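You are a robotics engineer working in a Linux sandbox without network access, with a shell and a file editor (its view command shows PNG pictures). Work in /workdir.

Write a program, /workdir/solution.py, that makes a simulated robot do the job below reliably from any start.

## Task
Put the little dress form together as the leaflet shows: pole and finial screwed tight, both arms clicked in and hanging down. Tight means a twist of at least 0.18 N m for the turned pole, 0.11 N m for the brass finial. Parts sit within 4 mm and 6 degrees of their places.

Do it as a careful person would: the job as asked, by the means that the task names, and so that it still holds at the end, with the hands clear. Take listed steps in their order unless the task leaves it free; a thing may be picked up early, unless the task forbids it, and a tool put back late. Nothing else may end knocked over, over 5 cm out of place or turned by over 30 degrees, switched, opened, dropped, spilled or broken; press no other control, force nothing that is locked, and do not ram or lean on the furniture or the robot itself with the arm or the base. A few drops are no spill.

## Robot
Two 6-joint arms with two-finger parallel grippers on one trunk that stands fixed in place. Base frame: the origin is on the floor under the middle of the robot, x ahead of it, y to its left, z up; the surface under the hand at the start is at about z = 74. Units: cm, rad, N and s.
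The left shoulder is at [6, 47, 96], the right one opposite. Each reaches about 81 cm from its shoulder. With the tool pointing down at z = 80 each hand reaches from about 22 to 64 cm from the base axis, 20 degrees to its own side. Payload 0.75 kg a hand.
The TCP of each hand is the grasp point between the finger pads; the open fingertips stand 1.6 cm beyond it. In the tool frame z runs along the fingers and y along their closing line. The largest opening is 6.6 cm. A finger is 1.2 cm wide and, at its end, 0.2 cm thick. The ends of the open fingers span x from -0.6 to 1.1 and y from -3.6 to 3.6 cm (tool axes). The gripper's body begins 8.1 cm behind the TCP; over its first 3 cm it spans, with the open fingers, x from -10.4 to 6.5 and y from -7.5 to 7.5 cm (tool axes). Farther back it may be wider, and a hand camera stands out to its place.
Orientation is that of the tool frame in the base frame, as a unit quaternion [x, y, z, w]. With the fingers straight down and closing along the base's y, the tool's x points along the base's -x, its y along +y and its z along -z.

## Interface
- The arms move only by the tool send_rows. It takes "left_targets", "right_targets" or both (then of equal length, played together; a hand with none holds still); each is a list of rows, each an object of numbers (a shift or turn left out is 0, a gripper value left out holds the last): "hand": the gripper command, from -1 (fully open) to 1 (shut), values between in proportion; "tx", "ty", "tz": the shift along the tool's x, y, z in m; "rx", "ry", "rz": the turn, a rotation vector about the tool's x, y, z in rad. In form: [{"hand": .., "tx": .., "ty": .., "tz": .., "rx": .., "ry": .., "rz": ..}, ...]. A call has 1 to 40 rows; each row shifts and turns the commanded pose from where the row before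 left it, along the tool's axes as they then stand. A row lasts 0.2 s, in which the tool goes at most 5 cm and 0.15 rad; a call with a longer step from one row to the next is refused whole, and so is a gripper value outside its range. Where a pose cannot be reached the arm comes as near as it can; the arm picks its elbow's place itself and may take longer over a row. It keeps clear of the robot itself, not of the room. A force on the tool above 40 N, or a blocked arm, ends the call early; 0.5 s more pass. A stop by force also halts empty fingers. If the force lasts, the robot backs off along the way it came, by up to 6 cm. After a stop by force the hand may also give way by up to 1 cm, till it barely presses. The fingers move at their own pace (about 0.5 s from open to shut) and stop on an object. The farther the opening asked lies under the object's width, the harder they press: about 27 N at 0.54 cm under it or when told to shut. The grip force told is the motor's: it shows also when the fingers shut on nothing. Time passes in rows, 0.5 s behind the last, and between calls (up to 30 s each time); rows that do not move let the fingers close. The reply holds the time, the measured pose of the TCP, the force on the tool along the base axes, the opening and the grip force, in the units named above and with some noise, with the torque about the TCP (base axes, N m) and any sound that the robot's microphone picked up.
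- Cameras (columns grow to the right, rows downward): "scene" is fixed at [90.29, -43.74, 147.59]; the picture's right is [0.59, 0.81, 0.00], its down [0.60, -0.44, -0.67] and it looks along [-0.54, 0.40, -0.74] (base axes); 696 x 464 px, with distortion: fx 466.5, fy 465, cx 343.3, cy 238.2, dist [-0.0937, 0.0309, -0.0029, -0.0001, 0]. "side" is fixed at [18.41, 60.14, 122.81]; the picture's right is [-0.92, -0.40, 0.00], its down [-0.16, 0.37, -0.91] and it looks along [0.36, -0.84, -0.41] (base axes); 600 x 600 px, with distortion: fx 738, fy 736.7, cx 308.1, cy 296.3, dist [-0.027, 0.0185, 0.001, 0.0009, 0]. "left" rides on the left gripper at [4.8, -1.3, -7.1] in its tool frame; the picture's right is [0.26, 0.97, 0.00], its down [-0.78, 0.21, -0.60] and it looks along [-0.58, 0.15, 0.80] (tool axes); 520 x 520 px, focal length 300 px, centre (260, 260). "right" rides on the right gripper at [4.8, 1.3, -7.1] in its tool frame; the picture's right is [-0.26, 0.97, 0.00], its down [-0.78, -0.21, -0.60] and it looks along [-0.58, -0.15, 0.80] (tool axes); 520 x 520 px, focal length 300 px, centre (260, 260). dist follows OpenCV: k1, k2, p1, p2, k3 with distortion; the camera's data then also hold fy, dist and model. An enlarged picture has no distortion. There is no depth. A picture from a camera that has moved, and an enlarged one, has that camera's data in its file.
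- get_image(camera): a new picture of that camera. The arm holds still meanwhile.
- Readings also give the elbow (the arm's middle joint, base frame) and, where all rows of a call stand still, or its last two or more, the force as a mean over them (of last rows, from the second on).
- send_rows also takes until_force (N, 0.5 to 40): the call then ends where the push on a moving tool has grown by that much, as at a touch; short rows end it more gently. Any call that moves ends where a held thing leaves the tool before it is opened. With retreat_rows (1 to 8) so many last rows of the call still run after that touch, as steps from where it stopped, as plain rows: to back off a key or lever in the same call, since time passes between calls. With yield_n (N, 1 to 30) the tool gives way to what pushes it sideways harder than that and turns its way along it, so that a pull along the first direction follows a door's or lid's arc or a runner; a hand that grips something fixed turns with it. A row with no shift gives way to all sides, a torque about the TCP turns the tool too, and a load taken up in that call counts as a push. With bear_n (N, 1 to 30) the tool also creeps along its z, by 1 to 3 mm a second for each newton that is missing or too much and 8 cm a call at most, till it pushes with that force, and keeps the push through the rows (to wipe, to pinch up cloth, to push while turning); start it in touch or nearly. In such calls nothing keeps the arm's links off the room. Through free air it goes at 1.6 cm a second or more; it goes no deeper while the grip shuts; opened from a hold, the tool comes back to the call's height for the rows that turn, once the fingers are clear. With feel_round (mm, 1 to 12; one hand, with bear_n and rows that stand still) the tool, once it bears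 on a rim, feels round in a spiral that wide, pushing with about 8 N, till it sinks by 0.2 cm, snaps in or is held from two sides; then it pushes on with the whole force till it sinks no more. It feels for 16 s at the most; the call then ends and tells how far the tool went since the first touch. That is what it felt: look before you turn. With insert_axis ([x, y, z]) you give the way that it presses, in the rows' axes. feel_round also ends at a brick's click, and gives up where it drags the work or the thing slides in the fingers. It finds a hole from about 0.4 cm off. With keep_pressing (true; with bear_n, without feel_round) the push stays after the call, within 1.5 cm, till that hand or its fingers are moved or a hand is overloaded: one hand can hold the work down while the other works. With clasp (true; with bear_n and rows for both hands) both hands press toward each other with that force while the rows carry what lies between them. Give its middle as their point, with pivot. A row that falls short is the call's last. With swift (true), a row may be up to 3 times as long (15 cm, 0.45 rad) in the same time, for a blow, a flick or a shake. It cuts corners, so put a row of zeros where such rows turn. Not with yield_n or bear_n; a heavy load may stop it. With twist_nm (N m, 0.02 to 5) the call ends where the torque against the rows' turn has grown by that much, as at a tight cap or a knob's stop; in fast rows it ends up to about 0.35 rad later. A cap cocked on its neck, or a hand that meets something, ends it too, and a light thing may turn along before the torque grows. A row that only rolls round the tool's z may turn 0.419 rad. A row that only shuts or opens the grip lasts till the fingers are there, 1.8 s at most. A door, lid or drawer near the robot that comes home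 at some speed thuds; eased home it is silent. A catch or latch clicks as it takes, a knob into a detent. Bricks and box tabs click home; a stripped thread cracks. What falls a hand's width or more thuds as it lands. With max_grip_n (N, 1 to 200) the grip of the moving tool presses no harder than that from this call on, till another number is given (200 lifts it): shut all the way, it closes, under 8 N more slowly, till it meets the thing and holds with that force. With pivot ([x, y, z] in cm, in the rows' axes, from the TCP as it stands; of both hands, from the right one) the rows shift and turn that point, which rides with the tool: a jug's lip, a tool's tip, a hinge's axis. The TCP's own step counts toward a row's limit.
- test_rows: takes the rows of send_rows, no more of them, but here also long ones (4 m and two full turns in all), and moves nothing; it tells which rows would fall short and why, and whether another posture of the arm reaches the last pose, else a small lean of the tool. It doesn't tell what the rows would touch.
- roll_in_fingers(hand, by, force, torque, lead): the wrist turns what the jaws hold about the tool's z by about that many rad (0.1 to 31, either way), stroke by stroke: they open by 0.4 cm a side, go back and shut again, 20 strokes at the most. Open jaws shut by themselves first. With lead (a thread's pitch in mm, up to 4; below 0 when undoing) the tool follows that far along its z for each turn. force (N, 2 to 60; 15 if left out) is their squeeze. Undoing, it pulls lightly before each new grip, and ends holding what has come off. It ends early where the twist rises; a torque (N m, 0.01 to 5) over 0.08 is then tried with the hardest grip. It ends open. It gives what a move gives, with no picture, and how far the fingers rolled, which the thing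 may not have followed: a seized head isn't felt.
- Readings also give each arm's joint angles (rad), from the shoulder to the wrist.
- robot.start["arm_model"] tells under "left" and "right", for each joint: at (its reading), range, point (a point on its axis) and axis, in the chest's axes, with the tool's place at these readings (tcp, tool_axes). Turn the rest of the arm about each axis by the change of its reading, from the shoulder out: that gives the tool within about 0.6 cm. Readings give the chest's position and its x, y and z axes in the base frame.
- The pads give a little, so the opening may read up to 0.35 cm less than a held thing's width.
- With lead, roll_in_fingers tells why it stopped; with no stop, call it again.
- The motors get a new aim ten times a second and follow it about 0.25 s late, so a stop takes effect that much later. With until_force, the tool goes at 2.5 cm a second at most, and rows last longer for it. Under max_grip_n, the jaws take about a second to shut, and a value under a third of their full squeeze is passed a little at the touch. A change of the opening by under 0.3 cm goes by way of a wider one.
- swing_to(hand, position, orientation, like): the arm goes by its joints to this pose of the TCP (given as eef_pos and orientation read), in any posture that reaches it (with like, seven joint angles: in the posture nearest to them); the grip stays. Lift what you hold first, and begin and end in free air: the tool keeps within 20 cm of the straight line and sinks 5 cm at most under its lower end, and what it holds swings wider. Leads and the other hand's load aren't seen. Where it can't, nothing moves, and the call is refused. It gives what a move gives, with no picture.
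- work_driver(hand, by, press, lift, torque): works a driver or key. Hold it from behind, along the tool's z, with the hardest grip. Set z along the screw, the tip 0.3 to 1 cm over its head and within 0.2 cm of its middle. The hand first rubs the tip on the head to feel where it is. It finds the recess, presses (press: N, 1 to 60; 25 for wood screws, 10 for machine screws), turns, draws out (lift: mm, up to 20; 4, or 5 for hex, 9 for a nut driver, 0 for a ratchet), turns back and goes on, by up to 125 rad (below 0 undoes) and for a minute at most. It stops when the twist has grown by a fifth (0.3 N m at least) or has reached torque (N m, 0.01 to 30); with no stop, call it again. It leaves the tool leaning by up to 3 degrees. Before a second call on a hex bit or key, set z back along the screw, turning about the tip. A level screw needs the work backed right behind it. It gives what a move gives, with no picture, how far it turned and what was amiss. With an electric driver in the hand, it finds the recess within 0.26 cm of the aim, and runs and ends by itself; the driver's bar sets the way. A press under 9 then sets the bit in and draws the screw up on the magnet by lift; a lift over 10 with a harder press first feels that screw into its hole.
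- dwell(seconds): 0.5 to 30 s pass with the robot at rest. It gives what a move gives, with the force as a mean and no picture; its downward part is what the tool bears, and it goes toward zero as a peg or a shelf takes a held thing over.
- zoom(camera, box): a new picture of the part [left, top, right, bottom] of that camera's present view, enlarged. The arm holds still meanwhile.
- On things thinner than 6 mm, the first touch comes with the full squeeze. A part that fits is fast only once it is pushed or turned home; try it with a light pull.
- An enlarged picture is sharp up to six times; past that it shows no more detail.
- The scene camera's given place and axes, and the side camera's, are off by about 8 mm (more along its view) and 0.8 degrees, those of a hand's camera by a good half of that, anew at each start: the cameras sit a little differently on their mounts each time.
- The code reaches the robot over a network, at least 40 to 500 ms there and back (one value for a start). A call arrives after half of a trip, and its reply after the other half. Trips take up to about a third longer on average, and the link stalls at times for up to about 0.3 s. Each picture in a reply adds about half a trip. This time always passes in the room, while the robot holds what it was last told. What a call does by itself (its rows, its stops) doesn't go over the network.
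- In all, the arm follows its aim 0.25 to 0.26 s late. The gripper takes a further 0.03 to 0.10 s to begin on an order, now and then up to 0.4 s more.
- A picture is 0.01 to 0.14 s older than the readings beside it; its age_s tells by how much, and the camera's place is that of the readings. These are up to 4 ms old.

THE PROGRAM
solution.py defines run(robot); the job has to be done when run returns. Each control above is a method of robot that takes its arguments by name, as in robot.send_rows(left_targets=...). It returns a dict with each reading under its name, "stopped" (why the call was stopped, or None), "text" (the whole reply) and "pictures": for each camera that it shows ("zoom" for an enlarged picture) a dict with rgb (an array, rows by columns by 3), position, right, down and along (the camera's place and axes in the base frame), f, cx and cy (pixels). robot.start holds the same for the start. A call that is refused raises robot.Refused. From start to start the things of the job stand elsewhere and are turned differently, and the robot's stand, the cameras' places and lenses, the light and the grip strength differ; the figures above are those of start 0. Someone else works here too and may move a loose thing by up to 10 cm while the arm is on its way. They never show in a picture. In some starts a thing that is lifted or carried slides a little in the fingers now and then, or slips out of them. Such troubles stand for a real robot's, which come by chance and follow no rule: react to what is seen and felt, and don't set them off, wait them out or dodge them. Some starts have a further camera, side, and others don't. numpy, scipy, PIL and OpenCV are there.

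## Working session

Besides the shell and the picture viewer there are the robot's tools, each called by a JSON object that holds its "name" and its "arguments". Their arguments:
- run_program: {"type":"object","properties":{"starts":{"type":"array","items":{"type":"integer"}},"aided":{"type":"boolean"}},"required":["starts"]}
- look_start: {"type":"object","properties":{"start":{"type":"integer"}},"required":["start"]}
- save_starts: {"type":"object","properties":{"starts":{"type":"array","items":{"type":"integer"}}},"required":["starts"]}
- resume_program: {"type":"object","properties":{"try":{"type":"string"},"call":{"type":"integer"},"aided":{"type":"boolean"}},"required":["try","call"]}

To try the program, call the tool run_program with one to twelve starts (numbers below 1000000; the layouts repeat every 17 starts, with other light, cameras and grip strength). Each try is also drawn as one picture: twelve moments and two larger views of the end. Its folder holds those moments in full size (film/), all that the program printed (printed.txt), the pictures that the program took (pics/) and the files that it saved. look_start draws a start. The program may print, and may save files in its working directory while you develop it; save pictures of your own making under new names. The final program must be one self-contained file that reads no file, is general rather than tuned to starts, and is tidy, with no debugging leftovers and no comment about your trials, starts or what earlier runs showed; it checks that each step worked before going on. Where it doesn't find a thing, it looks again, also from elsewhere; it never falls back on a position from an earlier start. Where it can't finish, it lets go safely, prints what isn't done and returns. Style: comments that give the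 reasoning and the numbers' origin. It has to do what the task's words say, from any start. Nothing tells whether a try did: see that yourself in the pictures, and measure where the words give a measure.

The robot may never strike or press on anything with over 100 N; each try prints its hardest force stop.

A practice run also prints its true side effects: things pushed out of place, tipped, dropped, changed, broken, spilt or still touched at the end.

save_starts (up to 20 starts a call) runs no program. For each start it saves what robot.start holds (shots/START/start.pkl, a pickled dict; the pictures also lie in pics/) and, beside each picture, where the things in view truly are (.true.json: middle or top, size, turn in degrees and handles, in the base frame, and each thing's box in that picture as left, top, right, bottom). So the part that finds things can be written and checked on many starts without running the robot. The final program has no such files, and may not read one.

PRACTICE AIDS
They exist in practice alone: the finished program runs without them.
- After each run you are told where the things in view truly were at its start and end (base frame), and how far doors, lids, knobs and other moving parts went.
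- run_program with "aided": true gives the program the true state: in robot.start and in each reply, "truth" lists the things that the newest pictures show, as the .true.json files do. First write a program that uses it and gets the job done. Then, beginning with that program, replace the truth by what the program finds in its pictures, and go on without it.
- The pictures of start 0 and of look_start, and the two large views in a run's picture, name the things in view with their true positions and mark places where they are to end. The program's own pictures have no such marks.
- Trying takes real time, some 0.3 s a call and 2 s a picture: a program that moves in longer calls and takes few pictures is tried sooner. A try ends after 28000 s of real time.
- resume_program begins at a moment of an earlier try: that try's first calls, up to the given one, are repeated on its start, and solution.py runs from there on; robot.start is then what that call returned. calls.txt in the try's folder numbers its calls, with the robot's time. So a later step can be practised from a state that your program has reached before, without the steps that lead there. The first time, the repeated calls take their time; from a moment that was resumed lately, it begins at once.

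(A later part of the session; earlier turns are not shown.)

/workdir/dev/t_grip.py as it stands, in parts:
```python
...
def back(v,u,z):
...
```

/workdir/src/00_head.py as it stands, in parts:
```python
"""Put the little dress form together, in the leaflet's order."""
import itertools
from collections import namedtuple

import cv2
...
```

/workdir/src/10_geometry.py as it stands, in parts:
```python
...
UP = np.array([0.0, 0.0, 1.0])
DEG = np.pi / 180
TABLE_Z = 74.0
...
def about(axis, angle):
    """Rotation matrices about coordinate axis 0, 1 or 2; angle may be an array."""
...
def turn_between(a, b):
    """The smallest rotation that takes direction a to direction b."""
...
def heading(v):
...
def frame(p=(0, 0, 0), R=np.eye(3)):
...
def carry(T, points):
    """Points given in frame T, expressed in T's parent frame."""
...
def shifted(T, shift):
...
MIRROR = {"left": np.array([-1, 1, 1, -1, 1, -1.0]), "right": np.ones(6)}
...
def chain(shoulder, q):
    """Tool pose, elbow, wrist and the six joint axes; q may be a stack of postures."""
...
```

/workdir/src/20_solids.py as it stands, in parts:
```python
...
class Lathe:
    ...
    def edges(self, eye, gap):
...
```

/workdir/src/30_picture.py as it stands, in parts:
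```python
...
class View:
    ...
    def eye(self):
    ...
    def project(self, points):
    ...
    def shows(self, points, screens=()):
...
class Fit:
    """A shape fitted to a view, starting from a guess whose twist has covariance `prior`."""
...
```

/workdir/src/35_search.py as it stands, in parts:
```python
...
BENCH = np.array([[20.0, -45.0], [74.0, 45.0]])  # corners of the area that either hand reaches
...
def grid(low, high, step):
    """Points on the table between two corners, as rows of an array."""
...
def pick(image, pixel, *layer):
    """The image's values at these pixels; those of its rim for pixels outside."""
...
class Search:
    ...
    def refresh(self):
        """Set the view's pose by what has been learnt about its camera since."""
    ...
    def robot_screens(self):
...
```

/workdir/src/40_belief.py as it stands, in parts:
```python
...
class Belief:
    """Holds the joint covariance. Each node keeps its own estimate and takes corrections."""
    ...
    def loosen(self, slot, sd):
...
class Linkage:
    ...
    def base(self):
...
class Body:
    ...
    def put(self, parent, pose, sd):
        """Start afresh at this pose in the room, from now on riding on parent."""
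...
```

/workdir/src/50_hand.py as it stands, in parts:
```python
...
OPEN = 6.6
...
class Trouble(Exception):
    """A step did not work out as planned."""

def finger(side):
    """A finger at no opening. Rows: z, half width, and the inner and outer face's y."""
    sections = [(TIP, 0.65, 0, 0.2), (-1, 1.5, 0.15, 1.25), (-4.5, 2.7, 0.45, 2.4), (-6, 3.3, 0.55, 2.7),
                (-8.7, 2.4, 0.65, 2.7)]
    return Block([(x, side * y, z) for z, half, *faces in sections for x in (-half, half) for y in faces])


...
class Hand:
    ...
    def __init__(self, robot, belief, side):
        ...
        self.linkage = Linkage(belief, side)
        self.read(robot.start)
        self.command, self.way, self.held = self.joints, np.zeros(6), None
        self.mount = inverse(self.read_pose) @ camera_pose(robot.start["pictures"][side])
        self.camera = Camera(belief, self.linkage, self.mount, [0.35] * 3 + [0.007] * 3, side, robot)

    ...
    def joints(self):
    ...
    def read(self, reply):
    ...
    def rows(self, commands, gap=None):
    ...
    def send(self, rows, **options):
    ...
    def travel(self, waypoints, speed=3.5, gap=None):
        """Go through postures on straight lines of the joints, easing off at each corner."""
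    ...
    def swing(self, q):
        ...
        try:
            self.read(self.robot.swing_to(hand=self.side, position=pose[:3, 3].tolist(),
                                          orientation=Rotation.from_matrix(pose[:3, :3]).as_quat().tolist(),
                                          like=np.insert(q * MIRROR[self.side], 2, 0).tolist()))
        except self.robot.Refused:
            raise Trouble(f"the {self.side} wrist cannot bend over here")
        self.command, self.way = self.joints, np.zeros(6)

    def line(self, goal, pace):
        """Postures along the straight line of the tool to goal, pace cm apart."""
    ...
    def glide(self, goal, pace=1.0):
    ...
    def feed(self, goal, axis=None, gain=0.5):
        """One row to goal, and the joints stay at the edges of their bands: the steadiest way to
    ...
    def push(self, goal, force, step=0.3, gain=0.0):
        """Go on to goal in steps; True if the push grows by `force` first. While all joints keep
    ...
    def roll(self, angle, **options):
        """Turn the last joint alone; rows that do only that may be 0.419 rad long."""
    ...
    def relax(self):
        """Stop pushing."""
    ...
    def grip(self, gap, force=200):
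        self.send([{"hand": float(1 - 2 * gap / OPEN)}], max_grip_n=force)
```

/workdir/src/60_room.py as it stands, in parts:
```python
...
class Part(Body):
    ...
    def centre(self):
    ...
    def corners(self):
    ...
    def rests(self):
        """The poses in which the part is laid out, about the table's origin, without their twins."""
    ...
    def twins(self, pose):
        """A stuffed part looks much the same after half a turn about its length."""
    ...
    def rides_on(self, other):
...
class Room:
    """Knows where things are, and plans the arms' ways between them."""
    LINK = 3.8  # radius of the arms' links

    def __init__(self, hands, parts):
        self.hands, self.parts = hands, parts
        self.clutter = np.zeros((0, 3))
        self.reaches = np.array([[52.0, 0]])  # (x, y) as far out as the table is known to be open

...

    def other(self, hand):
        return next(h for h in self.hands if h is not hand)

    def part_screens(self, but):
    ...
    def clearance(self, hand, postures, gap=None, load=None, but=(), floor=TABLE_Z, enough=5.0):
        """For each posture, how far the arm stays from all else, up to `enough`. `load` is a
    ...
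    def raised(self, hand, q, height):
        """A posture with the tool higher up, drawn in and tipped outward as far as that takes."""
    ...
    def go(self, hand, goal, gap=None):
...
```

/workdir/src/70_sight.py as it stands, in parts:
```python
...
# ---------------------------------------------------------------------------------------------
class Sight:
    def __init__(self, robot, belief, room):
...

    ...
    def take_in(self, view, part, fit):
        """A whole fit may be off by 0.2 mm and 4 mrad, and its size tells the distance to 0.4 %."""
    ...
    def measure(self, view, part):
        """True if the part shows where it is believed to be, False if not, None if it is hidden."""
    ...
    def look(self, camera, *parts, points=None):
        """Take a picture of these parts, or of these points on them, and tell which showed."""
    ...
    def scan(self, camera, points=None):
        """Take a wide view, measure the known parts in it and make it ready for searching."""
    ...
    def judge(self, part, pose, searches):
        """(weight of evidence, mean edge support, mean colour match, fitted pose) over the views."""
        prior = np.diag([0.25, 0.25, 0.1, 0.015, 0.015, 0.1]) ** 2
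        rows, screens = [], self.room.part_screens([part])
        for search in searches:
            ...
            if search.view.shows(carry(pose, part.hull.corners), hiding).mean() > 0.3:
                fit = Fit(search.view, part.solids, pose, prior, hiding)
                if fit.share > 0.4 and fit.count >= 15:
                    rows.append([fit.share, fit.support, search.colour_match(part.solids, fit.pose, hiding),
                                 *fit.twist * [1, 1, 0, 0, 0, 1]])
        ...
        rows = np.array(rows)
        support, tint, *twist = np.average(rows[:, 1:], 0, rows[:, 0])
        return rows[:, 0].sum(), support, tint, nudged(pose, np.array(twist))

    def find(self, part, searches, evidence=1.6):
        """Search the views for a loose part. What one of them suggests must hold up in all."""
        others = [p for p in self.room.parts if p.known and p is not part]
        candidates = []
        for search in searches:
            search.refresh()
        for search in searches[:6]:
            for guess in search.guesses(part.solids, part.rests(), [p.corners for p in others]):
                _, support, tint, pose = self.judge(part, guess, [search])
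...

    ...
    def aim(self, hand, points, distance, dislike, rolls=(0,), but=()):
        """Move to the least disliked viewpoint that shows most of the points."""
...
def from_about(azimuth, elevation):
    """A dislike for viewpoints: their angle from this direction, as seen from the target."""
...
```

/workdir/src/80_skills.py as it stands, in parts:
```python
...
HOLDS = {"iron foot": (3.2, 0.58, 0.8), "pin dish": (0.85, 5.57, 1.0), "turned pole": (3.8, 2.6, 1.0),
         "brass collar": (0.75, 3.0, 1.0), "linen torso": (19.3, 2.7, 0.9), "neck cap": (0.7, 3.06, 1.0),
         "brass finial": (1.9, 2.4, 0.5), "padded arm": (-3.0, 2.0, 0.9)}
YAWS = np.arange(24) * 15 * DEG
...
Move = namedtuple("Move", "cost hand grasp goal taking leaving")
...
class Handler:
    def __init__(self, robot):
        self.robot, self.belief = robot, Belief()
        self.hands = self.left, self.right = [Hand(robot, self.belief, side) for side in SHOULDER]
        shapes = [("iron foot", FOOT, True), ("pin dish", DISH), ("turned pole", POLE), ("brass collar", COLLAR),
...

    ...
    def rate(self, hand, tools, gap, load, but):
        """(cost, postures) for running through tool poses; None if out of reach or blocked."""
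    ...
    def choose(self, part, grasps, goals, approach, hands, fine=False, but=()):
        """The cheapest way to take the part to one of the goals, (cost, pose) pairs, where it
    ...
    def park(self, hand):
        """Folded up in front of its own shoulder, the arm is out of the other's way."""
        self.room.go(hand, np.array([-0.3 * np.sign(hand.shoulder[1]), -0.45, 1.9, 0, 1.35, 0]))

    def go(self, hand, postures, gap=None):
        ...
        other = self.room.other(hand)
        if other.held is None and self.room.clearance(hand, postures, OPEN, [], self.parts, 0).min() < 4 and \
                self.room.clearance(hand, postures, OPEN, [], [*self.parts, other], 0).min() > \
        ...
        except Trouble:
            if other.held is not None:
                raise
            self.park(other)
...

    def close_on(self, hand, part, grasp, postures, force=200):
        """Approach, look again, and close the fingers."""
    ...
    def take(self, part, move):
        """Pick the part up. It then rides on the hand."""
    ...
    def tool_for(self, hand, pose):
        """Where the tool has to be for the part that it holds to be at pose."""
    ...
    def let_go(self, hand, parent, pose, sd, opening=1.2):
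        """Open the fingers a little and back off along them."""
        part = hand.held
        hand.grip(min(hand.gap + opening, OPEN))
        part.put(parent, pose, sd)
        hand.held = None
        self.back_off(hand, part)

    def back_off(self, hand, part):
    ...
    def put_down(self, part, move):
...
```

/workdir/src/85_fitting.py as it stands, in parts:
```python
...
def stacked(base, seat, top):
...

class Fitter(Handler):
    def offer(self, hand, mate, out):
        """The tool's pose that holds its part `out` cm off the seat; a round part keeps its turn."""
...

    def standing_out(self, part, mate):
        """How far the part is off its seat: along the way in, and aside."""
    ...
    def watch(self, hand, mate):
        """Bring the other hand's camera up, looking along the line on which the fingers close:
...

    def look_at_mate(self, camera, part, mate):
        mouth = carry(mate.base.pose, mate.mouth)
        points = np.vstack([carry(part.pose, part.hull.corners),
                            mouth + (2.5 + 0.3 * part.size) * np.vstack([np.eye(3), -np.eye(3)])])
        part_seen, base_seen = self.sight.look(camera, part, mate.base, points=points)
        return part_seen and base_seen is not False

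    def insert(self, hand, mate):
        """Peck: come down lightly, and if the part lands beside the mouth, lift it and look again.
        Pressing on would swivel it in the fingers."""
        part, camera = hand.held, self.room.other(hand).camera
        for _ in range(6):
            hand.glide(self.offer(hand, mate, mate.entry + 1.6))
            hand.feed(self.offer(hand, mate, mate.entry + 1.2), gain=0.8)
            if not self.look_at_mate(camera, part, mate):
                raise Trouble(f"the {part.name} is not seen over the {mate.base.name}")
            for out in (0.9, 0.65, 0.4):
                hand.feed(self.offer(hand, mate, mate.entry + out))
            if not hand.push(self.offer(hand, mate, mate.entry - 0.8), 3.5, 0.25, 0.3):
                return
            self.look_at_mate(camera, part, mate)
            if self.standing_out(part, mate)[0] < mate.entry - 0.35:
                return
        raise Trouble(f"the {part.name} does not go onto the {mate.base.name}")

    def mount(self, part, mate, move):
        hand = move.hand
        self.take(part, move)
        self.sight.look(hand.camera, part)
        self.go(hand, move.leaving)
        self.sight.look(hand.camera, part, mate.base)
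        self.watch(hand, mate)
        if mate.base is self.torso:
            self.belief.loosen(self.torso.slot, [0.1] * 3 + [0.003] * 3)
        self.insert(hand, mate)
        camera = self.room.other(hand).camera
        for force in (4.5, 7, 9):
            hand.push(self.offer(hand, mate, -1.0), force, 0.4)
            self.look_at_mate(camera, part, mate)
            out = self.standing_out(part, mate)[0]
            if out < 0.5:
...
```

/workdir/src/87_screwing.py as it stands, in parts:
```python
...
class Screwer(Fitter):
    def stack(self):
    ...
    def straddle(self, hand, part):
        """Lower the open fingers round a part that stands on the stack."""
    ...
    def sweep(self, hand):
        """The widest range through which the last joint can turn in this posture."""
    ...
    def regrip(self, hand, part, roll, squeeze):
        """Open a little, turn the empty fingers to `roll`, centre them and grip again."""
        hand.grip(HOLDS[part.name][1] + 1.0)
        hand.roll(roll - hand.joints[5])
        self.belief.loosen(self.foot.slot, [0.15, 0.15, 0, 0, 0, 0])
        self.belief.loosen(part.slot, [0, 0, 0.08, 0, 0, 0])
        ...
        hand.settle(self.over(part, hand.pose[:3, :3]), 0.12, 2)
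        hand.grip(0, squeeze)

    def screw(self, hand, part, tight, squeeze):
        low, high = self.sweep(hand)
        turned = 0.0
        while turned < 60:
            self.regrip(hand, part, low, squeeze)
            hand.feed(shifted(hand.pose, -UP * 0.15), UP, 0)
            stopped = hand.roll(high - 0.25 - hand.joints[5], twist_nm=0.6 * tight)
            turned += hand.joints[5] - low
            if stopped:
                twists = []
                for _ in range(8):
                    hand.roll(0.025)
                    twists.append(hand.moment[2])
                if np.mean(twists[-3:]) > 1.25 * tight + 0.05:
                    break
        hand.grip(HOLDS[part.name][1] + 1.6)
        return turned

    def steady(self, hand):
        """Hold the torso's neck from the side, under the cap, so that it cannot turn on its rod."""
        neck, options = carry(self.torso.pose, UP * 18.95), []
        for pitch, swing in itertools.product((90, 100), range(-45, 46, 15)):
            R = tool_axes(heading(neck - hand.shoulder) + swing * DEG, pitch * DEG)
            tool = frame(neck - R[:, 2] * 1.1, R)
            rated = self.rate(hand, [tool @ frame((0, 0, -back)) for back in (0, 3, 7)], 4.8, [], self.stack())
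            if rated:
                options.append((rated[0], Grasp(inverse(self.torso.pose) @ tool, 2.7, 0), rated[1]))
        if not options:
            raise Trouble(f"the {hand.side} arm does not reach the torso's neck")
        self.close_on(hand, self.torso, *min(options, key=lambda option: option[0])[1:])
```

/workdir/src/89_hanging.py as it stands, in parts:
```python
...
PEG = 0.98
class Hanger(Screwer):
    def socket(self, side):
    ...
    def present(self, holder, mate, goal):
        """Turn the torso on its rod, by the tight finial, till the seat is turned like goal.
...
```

```bash
cd /workdir && python3 - <<'E'
def edit(p,*pairs):
    s=open(p).read()
    for a,b in pairs:
        if isinstance(a,tuple):
            i=s.index(a[0]);j=len(s) if a[1] is None else s.index(a[1],i);s=s[:i]+b+s[j:]
        else:
            assert a in s,(p,a);s=s.replace(a,b)
    open(p,'w').write(s)
open('dev/ed.py','w').write('''def edit(p,*pairs):
    p='/workdir/'+p;s=open(p).read()
    for a,b in pairs:
        if isinstance(a,tuple):
            i=s.index(a[0]);j=len(s) if a[1] is None else s.index(a[1],i);s=s[:i]+b+s[j:]
        else:
            assert s.count(a)>=1,(p,a);s=s.replace(a,b)
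    open(p,'w').write(s)
''')
edit('src/50_hand.py',
('''def finger(side):''','''class Link:
    """The robot's controls. Notes what the microphone picks up, and makes a refusal a Trouble."""

    def __init__(self, robot):
        self.robot, self.start, self.sounds = robot, robot.start, []

    def __getattr__(self, control):
        def call(**arguments):
            try:
                reply = getattr(self.robot, control)(**arguments)
            except self.robot.Refused as refusal:
                raise Trouble(f"{control} was refused: {refusal}")
            self.sounds += re.findall("snap|click|pop|crack", str(reply.get("heard")))
            return reply
        return call


def finger(side):'''),
("        self.command, self.way, self.held = self.joints, np.zeros(6), None\n",
 "        self.command, self.way = self.joints, np.zeros(6)\n        self.shut, self.held, self.way_out = False, None, None\n"),
(("        try:\n            self.read(self.robot.swing_to","        self.command, self.way = self.joints, np.zeros(6)\n\n    def line"),
'''        self.read(self.robot.swing_to(hand=self.side, position=pose[:3, 3].tolist(),
                                      orientation=Rotation.from_matrix(pose[:3, :3]).as_quat().tolist(),
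                                      like=np.insert(q * MIRROR[self.side], 2, 0).tolist()))
'''),
('''        self.send([{"hand": float(1 - 2 * gap / OPEN)}], max_grip_n=force)''','''        self.shut = gap == 0
        self.send([{"hand": float(1 - 2 * min(gap, OPEN) / OPEN)}], max_grip_n=force)'''))
edit('src/00_head.py',("import itertools\n","import itertools\nimport re\n"))
edit('src/60_room.py',
("        self.clutter = np.zeros((0, 3))\n","        self.cells = grid(*BENCH, self.CELL)\n        self.bare, self.clutter = np.zeros(len(self.cells), bool), np.zeros((0, 3))\n"),
("    LINK = 3.8  # radius of the arms' links\n","    LINK = 3.8  # radius of the arms' links\n    CELL = 0.5  # of the table's map\n"),
("    def other(self, hand):",'''    def as_image(self, cells):
        return cells.reshape(-1, int(np.ptp(BENCH[:, 1]) / self.CELL)).astype(np.uint8)

    def pixels(self, points):
        return (points[..., 1::-1] - BENCH[0, ::-1]) / self.CELL

    def covered(self, parts, margin=0.0):
        """The table's map, marked where these parts stand."""
        image = self.as_image(np.zeros(len(self.cells)))
        for part in parts:
            cv2.fillConvexPoly(image, cv2.convexHull(np.rint(self.pixels(part.corners)).astype(np.int32)), 1)
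        return cv2.distanceTransform(1 - image, cv2.DIST_L2, 5) * self.CELL <= margin

    def map_table(self, searches):
        """Find the bare table, what stands on it besides the parts, and the leaflet's foot line."""
        shown, plain = np.zeros((2, len(self.cells)))
        for search in searches:
            search.refresh()
            seen = search.view.shows(self.cells, search.robot_screens() + self.part_screens([]))
            shown += seen
            plain += seen & pick(search.plain, search.view.project(self.cells))
        # Tall things hide what lies behind them, so a third of the views is enough.
        under_parts = self.covered(self.parts, 1.6)
        bare = cv2.morphologyEx(self.as_image(plain > shown / 3) | under_parts, cv2.MORPH_OPEN, np.ones((5, 5)))
        bare = cv2.morphologyEx(bare, cv2.MORPH_CLOSE, np.ones((3, 3)))
        islands = cv2.connectedComponents(bare, connectivity=4)[1]
        self.bare = np.isin(islands, islands[under_parts & (bare > 0)])
        outline = cv2.fillConvexPoly(0 * bare, cv2.convexHull(cv2.findNonZero(self.bare.astype(np.uint8))), 1)
        things = (cv2.erode(outline, np.ones((7, 7))) > 0) & ~self.bare & (self.as_image(shown > 0) > 0)
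        things[1::2] = things[:, 1::2] = False
        # Bobbins and reels are all taken to be as high as the reels, 4.4 cm.
        self.clutter = np.vstack([self.cells[things.ravel()] + UP * z for z in (1.5, 4.4)])
        centres = np.array([p.centre for p in self.parts])
        column, row = np.rint(self.pixels(centres)).astype(int).T
        beyond = np.pad(self.bare[row.max():, column.min():column.max()], ((0, 1), (0, 0)))
        foot_line = centres[:, 0].max() + np.median(beyond.argmin(0)) * self.CELL
        self.reaches = np.array([(max(p.corners[:, 0].max() + 1, foot_line), p.centre[1]) for p in self.parts])

    def space(self, points, but):
        """How far points over the table are from its rim and from all that stands on it."""
        free = self.bare & ~self.covered([p for p in self.parts if p.known and p not in but])
        distance = cv2.distanceTransform(np.pad(free, 1).astype(np.uint8), cv2.DIST_L2, 5) * self.CELL
        return pick(distance, self.pixels(points) + 1)

    def other(self, hand):'''))
edit('src/70_sight.py',
("rows.append([fit.share, fit.support,","rows.append([fit.share, fit.edges.px_per_cm, fit.support,"),
("np.average(rows[:, 1:], 0, rows[:, 0])","np.average(rows[:, 2:], 0, rows[:, 0] * np.minimum(rows[:, 1], 16))"),
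("others = [p for p in self.room.parts if p.known and p is not part]\n        candidates = []",
 "others = [p for p in self.room.parts if p.known and not p.rides_on(part)]\n        candidates = [(1, part.pose)] if part.known else []"),
("        for search in searches[:6]:\n","        for search in searches[:6 * sweep]:\n"),
("def find(self, part, searches, evidence=1.6):","def find(self, part, searches, evidence=1.6, sweep=True):"))
edit('src/80_skills.py',
("        self.robot, self.belief = robot, Belief()\n","        robot = Link(robot)\n        self.robot, self.belief = robot, Belief()\n"),
("other.held is None and self.room","not other.shut and self.room"),
("            if other.held is not None:\n                raise","            if other.shut:\n                raise"),
("hand.grip(min(hand.gap + opening, OPEN))","hand.grip(hand.gap + opening)"),
("        hand.held = None\n","        hand.held = hand.way_out = None\n"),
("        self.room.go(hand, np.array([-0.3 * np.sign(hand.shoulder[1]), -0.45, 1.9, 0, 1.35, 0]))",
 "        posture = np.array([-0.3 * np.sign(hand.shoulder[1]), -0.45, 1.9, 0, 1.35, 0])\n        if np.abs(posture - hand.joints).max() > 0.1:\n            self.room.go(hand, posture)"))
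E
cat > src/82_survey.py <<'E'
# ---------------------------------------------------------------------------------------------
# Surveying: finding the parts, and learning the arms' errors from the same pictures
# ---------------------------------------------------------------------------------------------
class Surveyor(Handler):
    def view_from(self, hand, target, distance, swing=0.0, elevation=65, roll=0.0):
        """A wide view of the table round target, from the hand's own side; a list of one or none."""
        target, other = np.r_[target[:2], TABLE_Z + 1], self.room.other(hand)
        if not other.shut:
            self.park(other)
        dislike = from_about(heading(hand.shoulder - target) + swing, elevation * DEG)
        low = [part for part in self.parts if part is not self.torso or np.linalg.norm(part.pose[:3, 3] - target) < 7]
        if hand.shut or not self.sight.aim(hand, target, distance, dislike, (roll,), low):
            return []
        return [self.sight.scan(hand.camera)]

    def wide_views(self):
        """Views of the whole bench, each from another place."""
        for hand in self.hands:
            if not hand.shut:
                self.park(hand)
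        for camera in self.sight.fixed:
            yield self.sight.scan(camera, grid(BENCH[0] + [5, 12], BENCH[1] - [7, 12], 4))
        for x, swing, elevation, distance in ((41, 0, 65, 40), (50, 0.8, 50, 32), (34, -0.8, 75, 30)):
            for hand in self.hands:
                for y in np.sign(hand.shoulder[1]) * np.array([17, -10]):
                    yield from self.view_from(hand, (x, y), distance, swing, elevation)

    def calibration_views(self, hand):
        """Rolled both ways and from three sides: that tells the joints' offsets apart."""
        middle = np.mean([p.centre for p in self.parts if p.known and not p.stuffed], 0)
        middle[1] += 4 * np.sign(hand.shoulder[1])
        for view in ((26, 0, 65, 1.3), (24, 0.7, 40), (24, -0.7, 40), (26, 0, 65, -1.3), (28, 0, 25)):
            yield from self.view_from(hand, middle, *view)

    def gather(self, parts, searches, views, least=0):
        """Take views till these parts are found."""
        while True:
            for part in parts if len(searches) >= least else ():
                if not part.known:
                    self.sight.find(part, searches[::-1])
            missing = [part.name for part in parts if not part.known]
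            if not missing:
                return
            search = next(views, None)
            if search is None:
                raise Trouble(f"the {missing[0]} is nowhere to be seen")
            searches.append(search)

    def anchored(self, views):
        """Views are tied to each other by the parts that nothing else resembles."""
        for search in views:
            for part in (self.foot, self.dish, self.pole):
                if not part.known and self.sight.find(part, [search], 0.7):
                    self.belief.loosen(part.slot, [3, 3, 0, 0, 0, 0])
                    fit = Fit(search.view, part.solids, part.pose, FOUND_PRIOR, search.robot_screens())
                    self.sight.take_in(search.view, part, fit)
                    search.seen[part] = True
            if any(search.seen.values()):
                yield search

    def survey(self):
        for hand in self.hands:
            higher = self.room.raised(hand, hand.joints, TABLE_Z + 32 - hand.pose[2, 3])
            if hand.pose[2, 3] < TABLE_Z + 30 and higher is not None:
                hand.travel([higher])
        searches, views = [], self.anchored(self.wide_views())
        standing = sorted((p for p in self.parts if p not in self.arms), key=lambda p: -p.girth)
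        self.gather(standing, searches, views, len(self.sight.fixed) + 4)
        close = [search for hand in self.hands[::-1] for search in self.calibration_views(hand)]
        # The padded arms stand out little from the table, so they wait for all these views.
        searches[:0] = close
        self.gather(self.arms, searches, views)
        for arm in self.arms:
            self.check_side(arm)
        self.room.map_table(searches)

    def check_side(self, arm):
        """Look straight down on a padded arm, to see on which side its peg is."""
        hand = min(self.hands, key=lambda h: np.linalg.norm(h.shoulder - arm.centre))
        for search in self.view_from(hand, arm.pose[:3, 3], 20, 0, 80):
            if self.sight.find(arm, [search], 0.7, sweep=False):
                self.sight.measure(search.view, arm)

    def look_round(self):
        """See that the loose parts are still in their places, and search for those that are not."""
        loose = sorted((p for p in self.parts if p.parent is None), key=lambda p: -p.girth)
        searches, views = [], (search for search in self.wide_views() if any(search.seen.values()))
        for search in views:
            searches.append(search)
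            verdicts = {p: [s.seen.get(p) for s in searches] for p in loose if p.known}
            if len(searches) >= 3 and all(v.count(True) + v.count(False) for v in verdicts.values()):
                break
        for part in loose:
            if part.known and not any(search.seen.get(part) for search in searches):
                part.known = False
        lost = [arm for arm in self.arms if not arm.known]
        self.gather(loose, searches, itertools.chain(views, self.wide_views()))
        for arm in lost:
            self.check_side(arm)
E
python3 - <<'E'
exec(open('/workdir/dev/ed.py').read())
edit('src/70_sight.py',
("        prior = np.diag([0.25, 0.25, 0.1, 0.015, 0.015, 0.1]) ** 2\n",""),
("pose, prior, hiding)","pose, FOUND_PRIOR, hiding)"),
("class Sight:","FOUND_PRIOR = np.diag([0.25, 0.25, 0.1, 0.015, 0.015, 0.1]) ** 2  # of a guess from a search\n\n\nclass Sight:"))
E
cat > src/84_carrying.py <<'E'
# ---------------------------------------------------------------------------------------------
# Making room, and shifting parts to where the hand that needs them reaches well
# ---------------------------------------------------------------------------------------------
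PITCHES = np.arange(-90, 91, 10) * DEG
HANDY = 2.6  # a move that costs more is worth a stop on the way


class Carrier(Surveyor):
    place = None  # where the form is built

    def resting(self, part, spot, yaw):
        """The part's pose when it lies as laid out, with its middle over spot."""
        rest = part.twins(part.rests()[0])[bool(part in self.arms and part.pose[2, 1] < 0)]
        return frame(spot, about(2, yaw)) @ rest

    def free_places(self, part, hands, count=8):
        """(cost, pose) pairs on the bare table, clear of the work and within easy reach of hands."""
        spots, yaws = grid(*BENCH, 2), YAWS[::2 if part in self.arms else 24]
        outlines = np.array([carry(self.resting(part, np.zeros(3), yaw), part.points[::7]) for yaw in yaws])
        outlines = spots[:, None, None] + outlines
        space = self.room.space(outlines, [part]).min(2)
        reach = np.min([np.abs(np.linalg.norm((spots - h.shoulder)[:, :2], axis=1) - 44) for h in hands], 0)
        cost = 0.06 * reach[:, None] + 3 / (space + 0.01) + 0.01 * np.abs(spots[:, 1:2])
        if self.place is not None:
            # The gripper's bracket sweeps 12.5 cm round the pole, at the height of the torso's chest.
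            from_work = np.linalg.norm((outlines - self.place)[..., :2], axis=3).min(2)
            space = np.minimum(space, from_work - (11 if part is self.torso else 6.5))
        cost[space < 2] = np.inf
        places, taken = [], []
        for i in np.argsort(cost.min(1)):
            if cost[i].min() < np.inf and len(taken) < count and all(np.linalg.norm(spots[i] - t) > 5 for t in taken):
                taken.append(spots[i])
                turns = zip(cost[i], yaws) if part in self.arms else ((cost[i, 0], yaw) for yaw in YAWS)
                places += [(c, self.resting(part, spots[i], yaw)) for c, yaw in turns if c < np.inf]
        return places

    def shift(self, part, move):
        self.take(part, move)
        self.sight.look(move.hand.camera, part)
        self.put_down(part, move)

    def set_aside(self, part):
        move = self.choose(part, list(self.grasps(part, PITCHES)), self.free_places(part, self.hands), UP * 3, self.hands)
        if move is None:
            raise Trouble(f"there is no place for the {part.name}")
        self.shift(part, move)

    def stops(self, part, hands):
        """Moves that set the part down within easy reach of one of the hands, the cheapest first."""
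        for hand in hands:
            places = self.free_places(part, [hand])
            for _ in range(3):
                move = self.choose(part, list(self.grasps(part, PITCHES)), places, UP * 3, self.hands)
                if move is None:
                    break
                yield move
                places = [(cost, pose) for cost, pose in places
                          if np.linalg.norm(carry(pose, part.middle) - carry(move.goal, part.middle)) > 3]

    def arrange(self, part, chooser, hands):
        """The move that chooser finds, after a stop on the way where that makes it much easier."""
        direct = chooser()
        if direct is not None and direct.cost < HANDY:
            return direct
        best, least, here = None, np.inf if direct is None else direct.cost - 0.5, part.local
        for stop in self.stops(part, hands):
            part.local = stop.goal
            onward = chooser()
            part.local = here
            if onward is not None and onward.cost + 0.3 * max(stop.cost - HANDY, 0) < least:
                best, least = stop, onward.cost + 0.3 * max(stop.cost - HANDY, 0)
        if best is not None:
            self.shift(part, best)
            direct = chooser()
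        if direct is None:
            raise Trouble(f"no hand can bring the {part.name} to its place")
        return direct

    def plan_work(self):
        """Choose where to build. The finial ends up 34 cm high, and a hand gets straight down onto
        it only 41 to 47 cm from its shoulder; the other hand reaches there from up to 73 cm."""
        spots, options = grid(*BENCH, 1), []
        spots = spots[self.room.space(spots, self.parts) > 6]
        for hand in self.hands:
            near, far = (np.linalg.norm((spots - h.shoulder)[:, :2], axis=1) for h in (hand, self.room.other(hand)))
            for spot, a, b in zip(spots, near, far):
                if 41 < a < 47 and b < 73:
                    gaps = {p: np.linalg.norm((carry(p.pose, p.points) - spot)[:, :2], axis=1).min()
                            - (13 if p is self.torso else 7.5) for p in self.parts if p is not self.foot}
                    in_way = [p for p in gaps if gaps[p] < 0]
                    cost = 0.15 * abs(a - 44) + 0.08 * abs(b - 68) + sum(1 + p.heavy for p in in_way) \
                        + 0.1 * sum(max(3 - abs(gap), 0) for gap in gaps.values())
                    options.append((cost, hand, spot, in_way))
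        if not options:
            raise Trouble("there is no place to build the form")
        _, self.worker, self.place, in_way = min(options, key=lambda option: option[0])
        self.helper = self.room.other(self.worker)
        return in_way

    def set_foot(self):
        for part in self.plan_work():
            self.set_aside(part)
        if np.linalg.norm((self.foot.pose[:3, 3] - self.place)[:2]) > 1.5:
            goals = [(0, frame(self.place, about(2, yaw))) for yaw in YAWS]
            self.shift(self.foot, self.arrange(self.foot, lambda: self.choose(
                self.foot, list(self.grasps(self.foot, PITCHES)), goals, UP * 3, self.hands), [self.worker]))
E
python3 - <<'E'
exec(open('/workdir/dev/ed.py').read())
edit('src/85_fitting.py',("class Fitter(Handler):","class Fitter(Carrier):"),
(("    def look_at_mate(",None),'''    def look_at_mate(self, camera, part, mate):
        """True if the part shows and its base does not belie it. A held part may have slid or
        swivelled between the pads since the last look, but not across them."""
        mouth = carry(mate.base.pose, mate.mouth)
        points = np.vstack([part.corners, mouth + (2.5 + 0.3 * part.size) * np.vstack([np.eye(3), -np.eye(3)])])
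        for slide, swivel in ((0.15, 0.03), (0.7, 0.2)):
            if isinstance(part.parent, Linkage):
                self.belief.loosen(part.slot, [slide, 0.02, slide, 0.01, swivel, 0.01])
            part_seen, base_seen = self.sight.look(camera, part, mate.base, points=points)
            if part_seen and base_seen is not False:
                return True
            self.belief.loosen(self.foot.slot, [0.3, 0.3, 0, 0, 0, 0])
        return False

    def insert(self, hand, mate):
        """Peck: come down lightly, and if the part lands beside the mouth, lift it and look again.
        Pressing on would swivel it in the fingers."""
        part, camera = hand.held, self.room.other(hand).camera
        for _ in range(6):
            hand.way_out = self.offer(hand, mate, mate.entry + 1.6)
            hand.glide(hand.way_out)
            hand.feed(self.offer(hand, mate, mate.entry + 1.2), gain=0.8)
            if not self.look_at_mate(camera, part, mate):
                raise Trouble(f"the {part.name} is not seen over the {mate.base.name}")
            for out in (0.9, 0.65, 0.4):
                hand.feed(self.offer(hand, mate, mate.entry + out))
            hand.push(self.offer(hand, mate, mate.entry - 0.8), 3.5, 0.25, 0.3)
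            if self.look_at_mate(camera, part, mate) and self.standing_out(part, mate)[0] < mate.entry - 0.35:
                return
        raise Trouble(f"the {part.name} does not go onto the {mate.base.name}")

    def mount(self, part, mate, loose=0.0):
        """Set a round part onto its stud. A threaded one comes to rest `loose` cm above its seat."""
        def chooser():
            goals = [(0, mate.base.pose @ mate.seat @ frame(R=about(2, yaw))) for yaw in YAWS]
            return self.choose(part, list(self.grasps(part, PITCHES)), goals, UP * (mate.entry + 2), self.hands, True)

        move = self.arrange(part, chooser, self.hands)
        hand, camera = move.hand, self.room.other(move.hand).camera
        self.take(part, move)
        self.sight.look(hand.camera, part)
        self.go(hand, move.leaving)
        self.sight.look(hand.camera, part, mate.base)
        if not self.watch(hand, mate):
            raise Trouble(f"no camera gets a view of the {mate.base.name}")
        if mate.base is self.torso:
            self.belief.loosen(self.torso.slot, [0.1] * 3 + [0.003] * 3)
        if not self.look_at_mate(camera, part, mate):
            raise Trouble(f"the {part.name} is not seen over the {mate.base.name}")
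        self.insert(hand, mate)
        for force in (4.5, 7, 9):
            hand.push(self.offer(hand, mate, -1.0), force, 0.4)
            self.look_at_mate(camera, part, mate)
            out = self.standing_out(part, mate)[0] - loose
            if out < 0.3:
                break
        if out > max(mate.entry / 2, 0.3):
            raise Trouble(f"the {part.name} sticks on the {mate.base.name}")
        seat = mate.base.pose @ shifted(mate.seat, mate.out * loose)
        seat[:3, :3] = turn_between(part.pose[:3, 2], seat[:3, 2]) @ part.pose[:3, :3]
        hand.relax()
        self.let_go(hand, mate.base, seat, [0.04, 0.04, 0.1 + abs(out), 0.01, 0.01, 0.05])
        self.confirm(camera, part, mate, loose + 0.3)

    def confirm(self, camera, part, mate, within):
        """See that the part sits on its seat. If it is not there at all, it counts as lost."""
        if not self.look_at_mate(camera, part, mate):
            part.put(None, part.pose, np.zeros(6))
            part.known = False
            raise Trouble(f"the {part.name} is not seen on the {mate.base.name}")
        if self.standing_out(part, mate)[0] > within:
            raise Trouble(f"the {part.name} does not sit on the {mate.base.name}")
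'''))
edit('src/87_screwing.py',
(("    def screw(self","    def steady(self"),'''    def screw(self, hand, part, tight, squeeze):
        """Turn the part in till the twist is a third over `tight`. The reading includes the last
        joint's friction, which shows when the empty fingers turn back."""
        self.straddle(hand, part)
        low, high = self.sweep(hand)
        turned, frictions = 0.0, []
        while turned < 70:  # the threads take up to 6 turns, and the fingers slip a little
            frictions.append(self.regrip(hand, part, low, squeeze))
            hand.feed(shifted(hand.pose, -UP * 0.15), UP, 0)
            stopped = hand.roll(high - 0.25 - hand.joints[5], twist_nm=0.6 * tight)
            turned += max(hand.joints[5] - low, 1)
            if stopped:
                # A stop lets the joint spring back, so the last of the way goes in small steps.
                # Pressing down keeps the foot from turning on the table.
                hand.feed(shifted(hand.pose, -UP * 0.25), UP, 0)
                twists = []
                for _ in range(8):
                    hand.roll(0.025)
                    twists.append(hand.moment[2])
                hand.relax()
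                if np.mean(sorted(twists)[-3:]) - max(np.median(frictions), 0.03) > 1.33 * tight:
                    return self.release(hand, part)
        raise Trouble(f"the {part.name} does not get tight")

    def release(self, hand, part):
        hand.grip(hand.gap + 1.6)
        self.back_off(hand, part)

'''),
('''        hand.roll(roll - hand.joints[5])
''','''        way = np.sign(roll - hand.joints[5])
        hand.roll(roll - hand.joints[5])
        friction = way * hand.moment[2]
'''),
("        hand.grip(0, squeeze)\n","        hand.grip(0, squeeze)\n        return friction\n"),
('''centre them and grip again."""''','''centre them and grip again.
        Returns the twist that the empty turn took."""'''),
('''        self.close_on(hand, self.torso, *min(options, key=lambda option: option[0])[1:])
''','''        self.close_on(hand, self.torso, *min(options, key=lambda option: option[0])[1:])
        if hand.gap < 2:
            raise Trouble("the fingers missed the torso's neck")
        self.belief.loosen(self.torso.slot, [0.1, 0.1, 0.03, 0.007, 0.007, 0.02])
'''))
open('/workdir/src/89_hanging.py','a').write('''
    def look_at_peg(self, holder, hand, mate):
        """From above and from behind; True if the arm shows in both views."""
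        arm = hand.held
        points = carry(self.torso.pose, mate.mouth) + 4.5 * np.vstack([np.eye(3), -np.eye(3)])
        for sd in ([0.15, 0.03, 0.15, 0.04, 0.04, 0.02], [0.6, 0.05, 0.6, 0.15, 0.15, 0.1]):
            self.belief.loosen(arm.slot, sd)
            seen = [self.sight.look(h.camera, arm, self.torso, points=points) for h in (holder, hand)]
            if any(pair[0] for pair in seen) and any(pair[1] for pair in seen) and \\
                    not any(pair[0] is False for pair in seen):
                return True
        return False

    def press(self, holder, hand, mate, forces):
        """Lean on the peg, harder step by step till it snaps, and let off again. The holder leans
        against it with 0.77 of that: the ratio of the two heights above the foot."""
        axis, mouth = -self.torso.pose[:3, :3] @ mate.out, carry(self.torso.pose, mate.mouth)
        bases = {h: h.command for h in (holder, hand)}

        def lean(force):
            targets = {}
            for h, share, point in ((hand, 1, mouth), (holder, -0.77, holder.pose[:3, 3])):
                command = bases[h] + h.lean(share * force * axis, point)
                targets[h.side + "_targets"], h.command = h.rows([command]) + [{}], command
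            reply = self.robot.send_rows(**targets)
            for h in bases:
                h.read(reply)
                if reply["stopped"]:
                    h.command, h.way = h.joints, np.zeros(6)
            return not reply["stopped"]

        for force in forces:
            if self.clicked() or not lean(force):
                return
        lean(1)

    def clicked(self):
        return self.robot.sounds[-1:] in (["snap"], ["click"])

    def plug(self, holder, hand, mate):
        """Feed the peg in. A miss is hardly felt, since the form gives way, but it is seen."""
        arm = hand.held
        self.robot.sounds.clear()
        for _ in range(6):
            hand.way_out = self.offer(hand, mate, PEG + 1.5)
            hand.glide(hand.way_out)
            for outs in ((1.9,), (1.7, 1.5, 1.3)):
                for out in outs:
                    hand.feed(self.offer(hand, mate, out))
                if not self.look_at_peg(holder, hand, mate):
                    raise Trouble("the padded arm is not seen at the shoulder")
            axis = -self.torso.pose[:3, :3] @ mate.out
            for out in (1.15, 0.95, 0.75, 0.5):
                hand.feed(self.offer(hand, mate, out), axis, 0.3)
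            self.belief.loosen(self.torso.slot, [0.1, 0.1, 0.02, 0.005, 0.005, 0.03])
            if self.look_at_peg(holder, hand, mate) and self.standing_out(arm, mate)[0] < PEG - 0.25:
                for out in (0.25, 0):
                    hand.feed(self.offer(hand, mate, out), axis, 0.3)
                self.press(holder, hand, mate, (1, 2, 3, 4, 6, 8, 10))
                if self.clicked():
                    return
        raise Trouble("the padded arm does not click in")

    def hang(self, arm, mate):
        holder, hand = self.worker, self.helper

        def chooser():
            goals = [(0, frame(self.torso.pose[:3, 3], about(2, yaw)) @ mate.seat) for yaw in YAWS]
            # With the camera toward the shoulder end it sees the peg; the other way round is second best.
            grasps = list(self.grasps(arm, [-90 * DEG, -80 * DEG]))
            return self.choose(arm, grasps, goals, (-3.5, 0, 0), [hand], True, self.stack())

        move = self.arrange(arm, chooser, [hand])
        self.straddle(holder, self.finial)
        self.present(holder, mate, move.goal)
        self.take(arm, move)
        self.sight.look(hand.camera, arm)
        self.go(hand, move.leaving)
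        self.belief.loosen(self.torso.slot, [0.1, 0.1, 0.05, 0.007, 0.007, 0.02])
        self.belief.loosen(arm.slot, [0.2, 0.04, 0.2, 0.07, 0.06, 0.02])
        if not self.look_at_peg(holder, hand, mate):
            raise Trouble("the padded arm is not seen at the shoulder")
        self.plug(holder, hand, mate)
        self.let_go(hand, self.torso, self.torso.pose @ mate.seat, [0.15, 0.03, 0.03, 0.05, 0.01, 0.01], 1.4)
        self.confirm(hand.camera, arm, mate, 0.3)
        self.release(holder, self.finial)
''')
E
cat > src/95_job.py <<'E'
# ---------------------------------------------------------------------------------------------
# The job: the leaflet's steps, each tried again after a look round if it goes wrong
# ---------------------------------------------------------------------------------------------
class Job(Hanger):
    def steps(self):
        """Seats and studs' tops are heights on the part below."""
        return [("finding the parts", self.survey),
                ("1, the iron foot", self.set_foot),
                ("2, the pin dish", lambda: self.put_on(self.dish, stacked(self.foot, 2.2, 4))),
                ("3, the pole, screwed tight", self.screw_pole),
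                ("4, the collar", lambda: self.put_on(self.collar, stacked(self.pole, 6.5, 12.6))),
                ("5, the torso", lambda: self.put_on(self.torso, stacked(self.pole, 7.88, 12.6))),
                ("6, the neck cap", lambda: self.put_on(self.cap, stacked(self.torso, 20, 21.9))),
                ("7, the finial, screwed tight", self.screw_finial),
                ("8, the first padded arm", lambda: self.add_arm(1)),
                ("8, the second padded arm", lambda: self.add_arm(2)),
                ("drawing the hands back", self.withdraw)]

    def put_on(self, part, mate, loose=0.0):
        if part.parent is None:
            self.mount(part, mate, loose)

    def screw_pole(self):
        mate = stacked(self.foot, 2.6, 4)
        self.put_on(self.pole, mate, 0.4)
        self.screw(self.worker, self.pole, 0.18, 200)
        self.check_screwed(self.pole, mate)

    def screw_finial(self):
        mate = stacked(self.torso, 21, 21.9)
        self.put_on(self.finial, mate, 0.46)
        self.steady(self.helper)
        self.screw(self.worker, self.finial, 0.11, 20)
        self.release(self.helper, self.torso)
        self.check_screwed(self.finial, mate)

    def check_screwed(self, part, mate):
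        self.belief.loosen(part.slot, [0, 0, 0.3, 0, 0, 0])
        self.sight.aim(self.helper, carry(part.pose, UP * 1.5), 20, from_about(heading(self.helper.shoulder - part.centre), 20 * DEG), but=[part])
        self.confirm(self.helper.camera, part, mate, 0.25)

    def add_arm(self, count):
        hung = [arm for arm in self.arms if arm.parent is self.torso]
        if len(hung) < count:
            arm = min((a for a in self.arms if a not in hung), key=lambda a: np.linalg.norm(a.centre - self.helper.shoulder))
            toward_helper = np.sign(self.torso.pose[:3, 0] @ (self.helper.shoulder - self.torso.centre))
            self.hang(arm, self.socket(-np.sign(hung[0].local[0, 3]) if hung else toward_helper))

    def withdraw(self):
        for hand in self.hands:
            self.park(hand)

    def free_hand(self, hand):
        """Bring a hand to a safe state: nothing held, and clear of the parts."""
        hand.read(self.robot.dwell(seconds=0.5))
        hand.relax()
        part = hand.held
        if part is not None and hand.gap < HOLDS[part.name][1] - 0.5:
            part.put(None, part.pose, np.zeros(6))
            part.known, hand.held = False, None
        if hand.way_out is not None:
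            way_out, hand.way_out = hand.way_out, None
            hand.glide(way_out)
        if hand.held is not None:
            self.put_back(hand)
        else:
            hand.grip(hand.gap + 1.6)
            near = min((p for p in self.parts if p.known), default=None,
                       key=lambda p: np.linalg.norm(carry(p.pose, p.points) - hand.pose[:3, 3], axis=1).min())
            if near is not None and self.room.clearance(hand, hand.joints, but=[self.room.other(hand)])[0] < 2.5:
                self.back_off(hand, near)

    def put_back(self, hand):
        """Set the held part down on a free place, with the grip that it has."""
        part, options = hand.held, []
        for cost, pose in self.free_places(part, [hand]):
            tools = [self.tool_for(hand, shifted(pose, UP * height)) for height in (0, 3)]
            rated = self.rate(hand, tools, hand.gap + 1, [], [part])
            if rated:
                options.append(Move(cost + rated[0], hand, None, pose, None, rated[1]))
        if not options:
            raise Trouble(f"there is no place for the {part.name}")
        self.put_down(part, min(options, key=lambda move: move.cost))

    def recover(self):
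        for hand in sorted(self.hands, key=lambda h: h.held is None):
            self.free_hand(hand)
        if self.room.clutter.size or self.room.bare.any():
            self.look_round()

    def work(self):
        """Returns the steps that are not done."""
        steps = self.steps()
        for done, (name, step) in enumerate(steps):
            for attempt in range(5):
                try:
                    if attempt:
                        self.recover()
                    step()
                    break
                except Trouble as trouble:
                    print(f"Step {name}: {trouble}.")
            else:
                return [name for name, _ in steps[done:]]
        return []

    def give_up(self):
        for action in (self.free_hand, self.park):
            for hand in self.hands:
                try:
                    action(hand)
                except Trouble as trouble:
                    print(f"While letting go: {trouble}.")


def run(robot):
    job = Job(robot)
    left = job.work()
    if left:
        job.give_up()
        print("Not done:", "; ".join(left))
    else:
        print("The dress form is together.")
E
python3 -c "exec(open('dev/lib.py').read())"
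```

```text
(no output)
```

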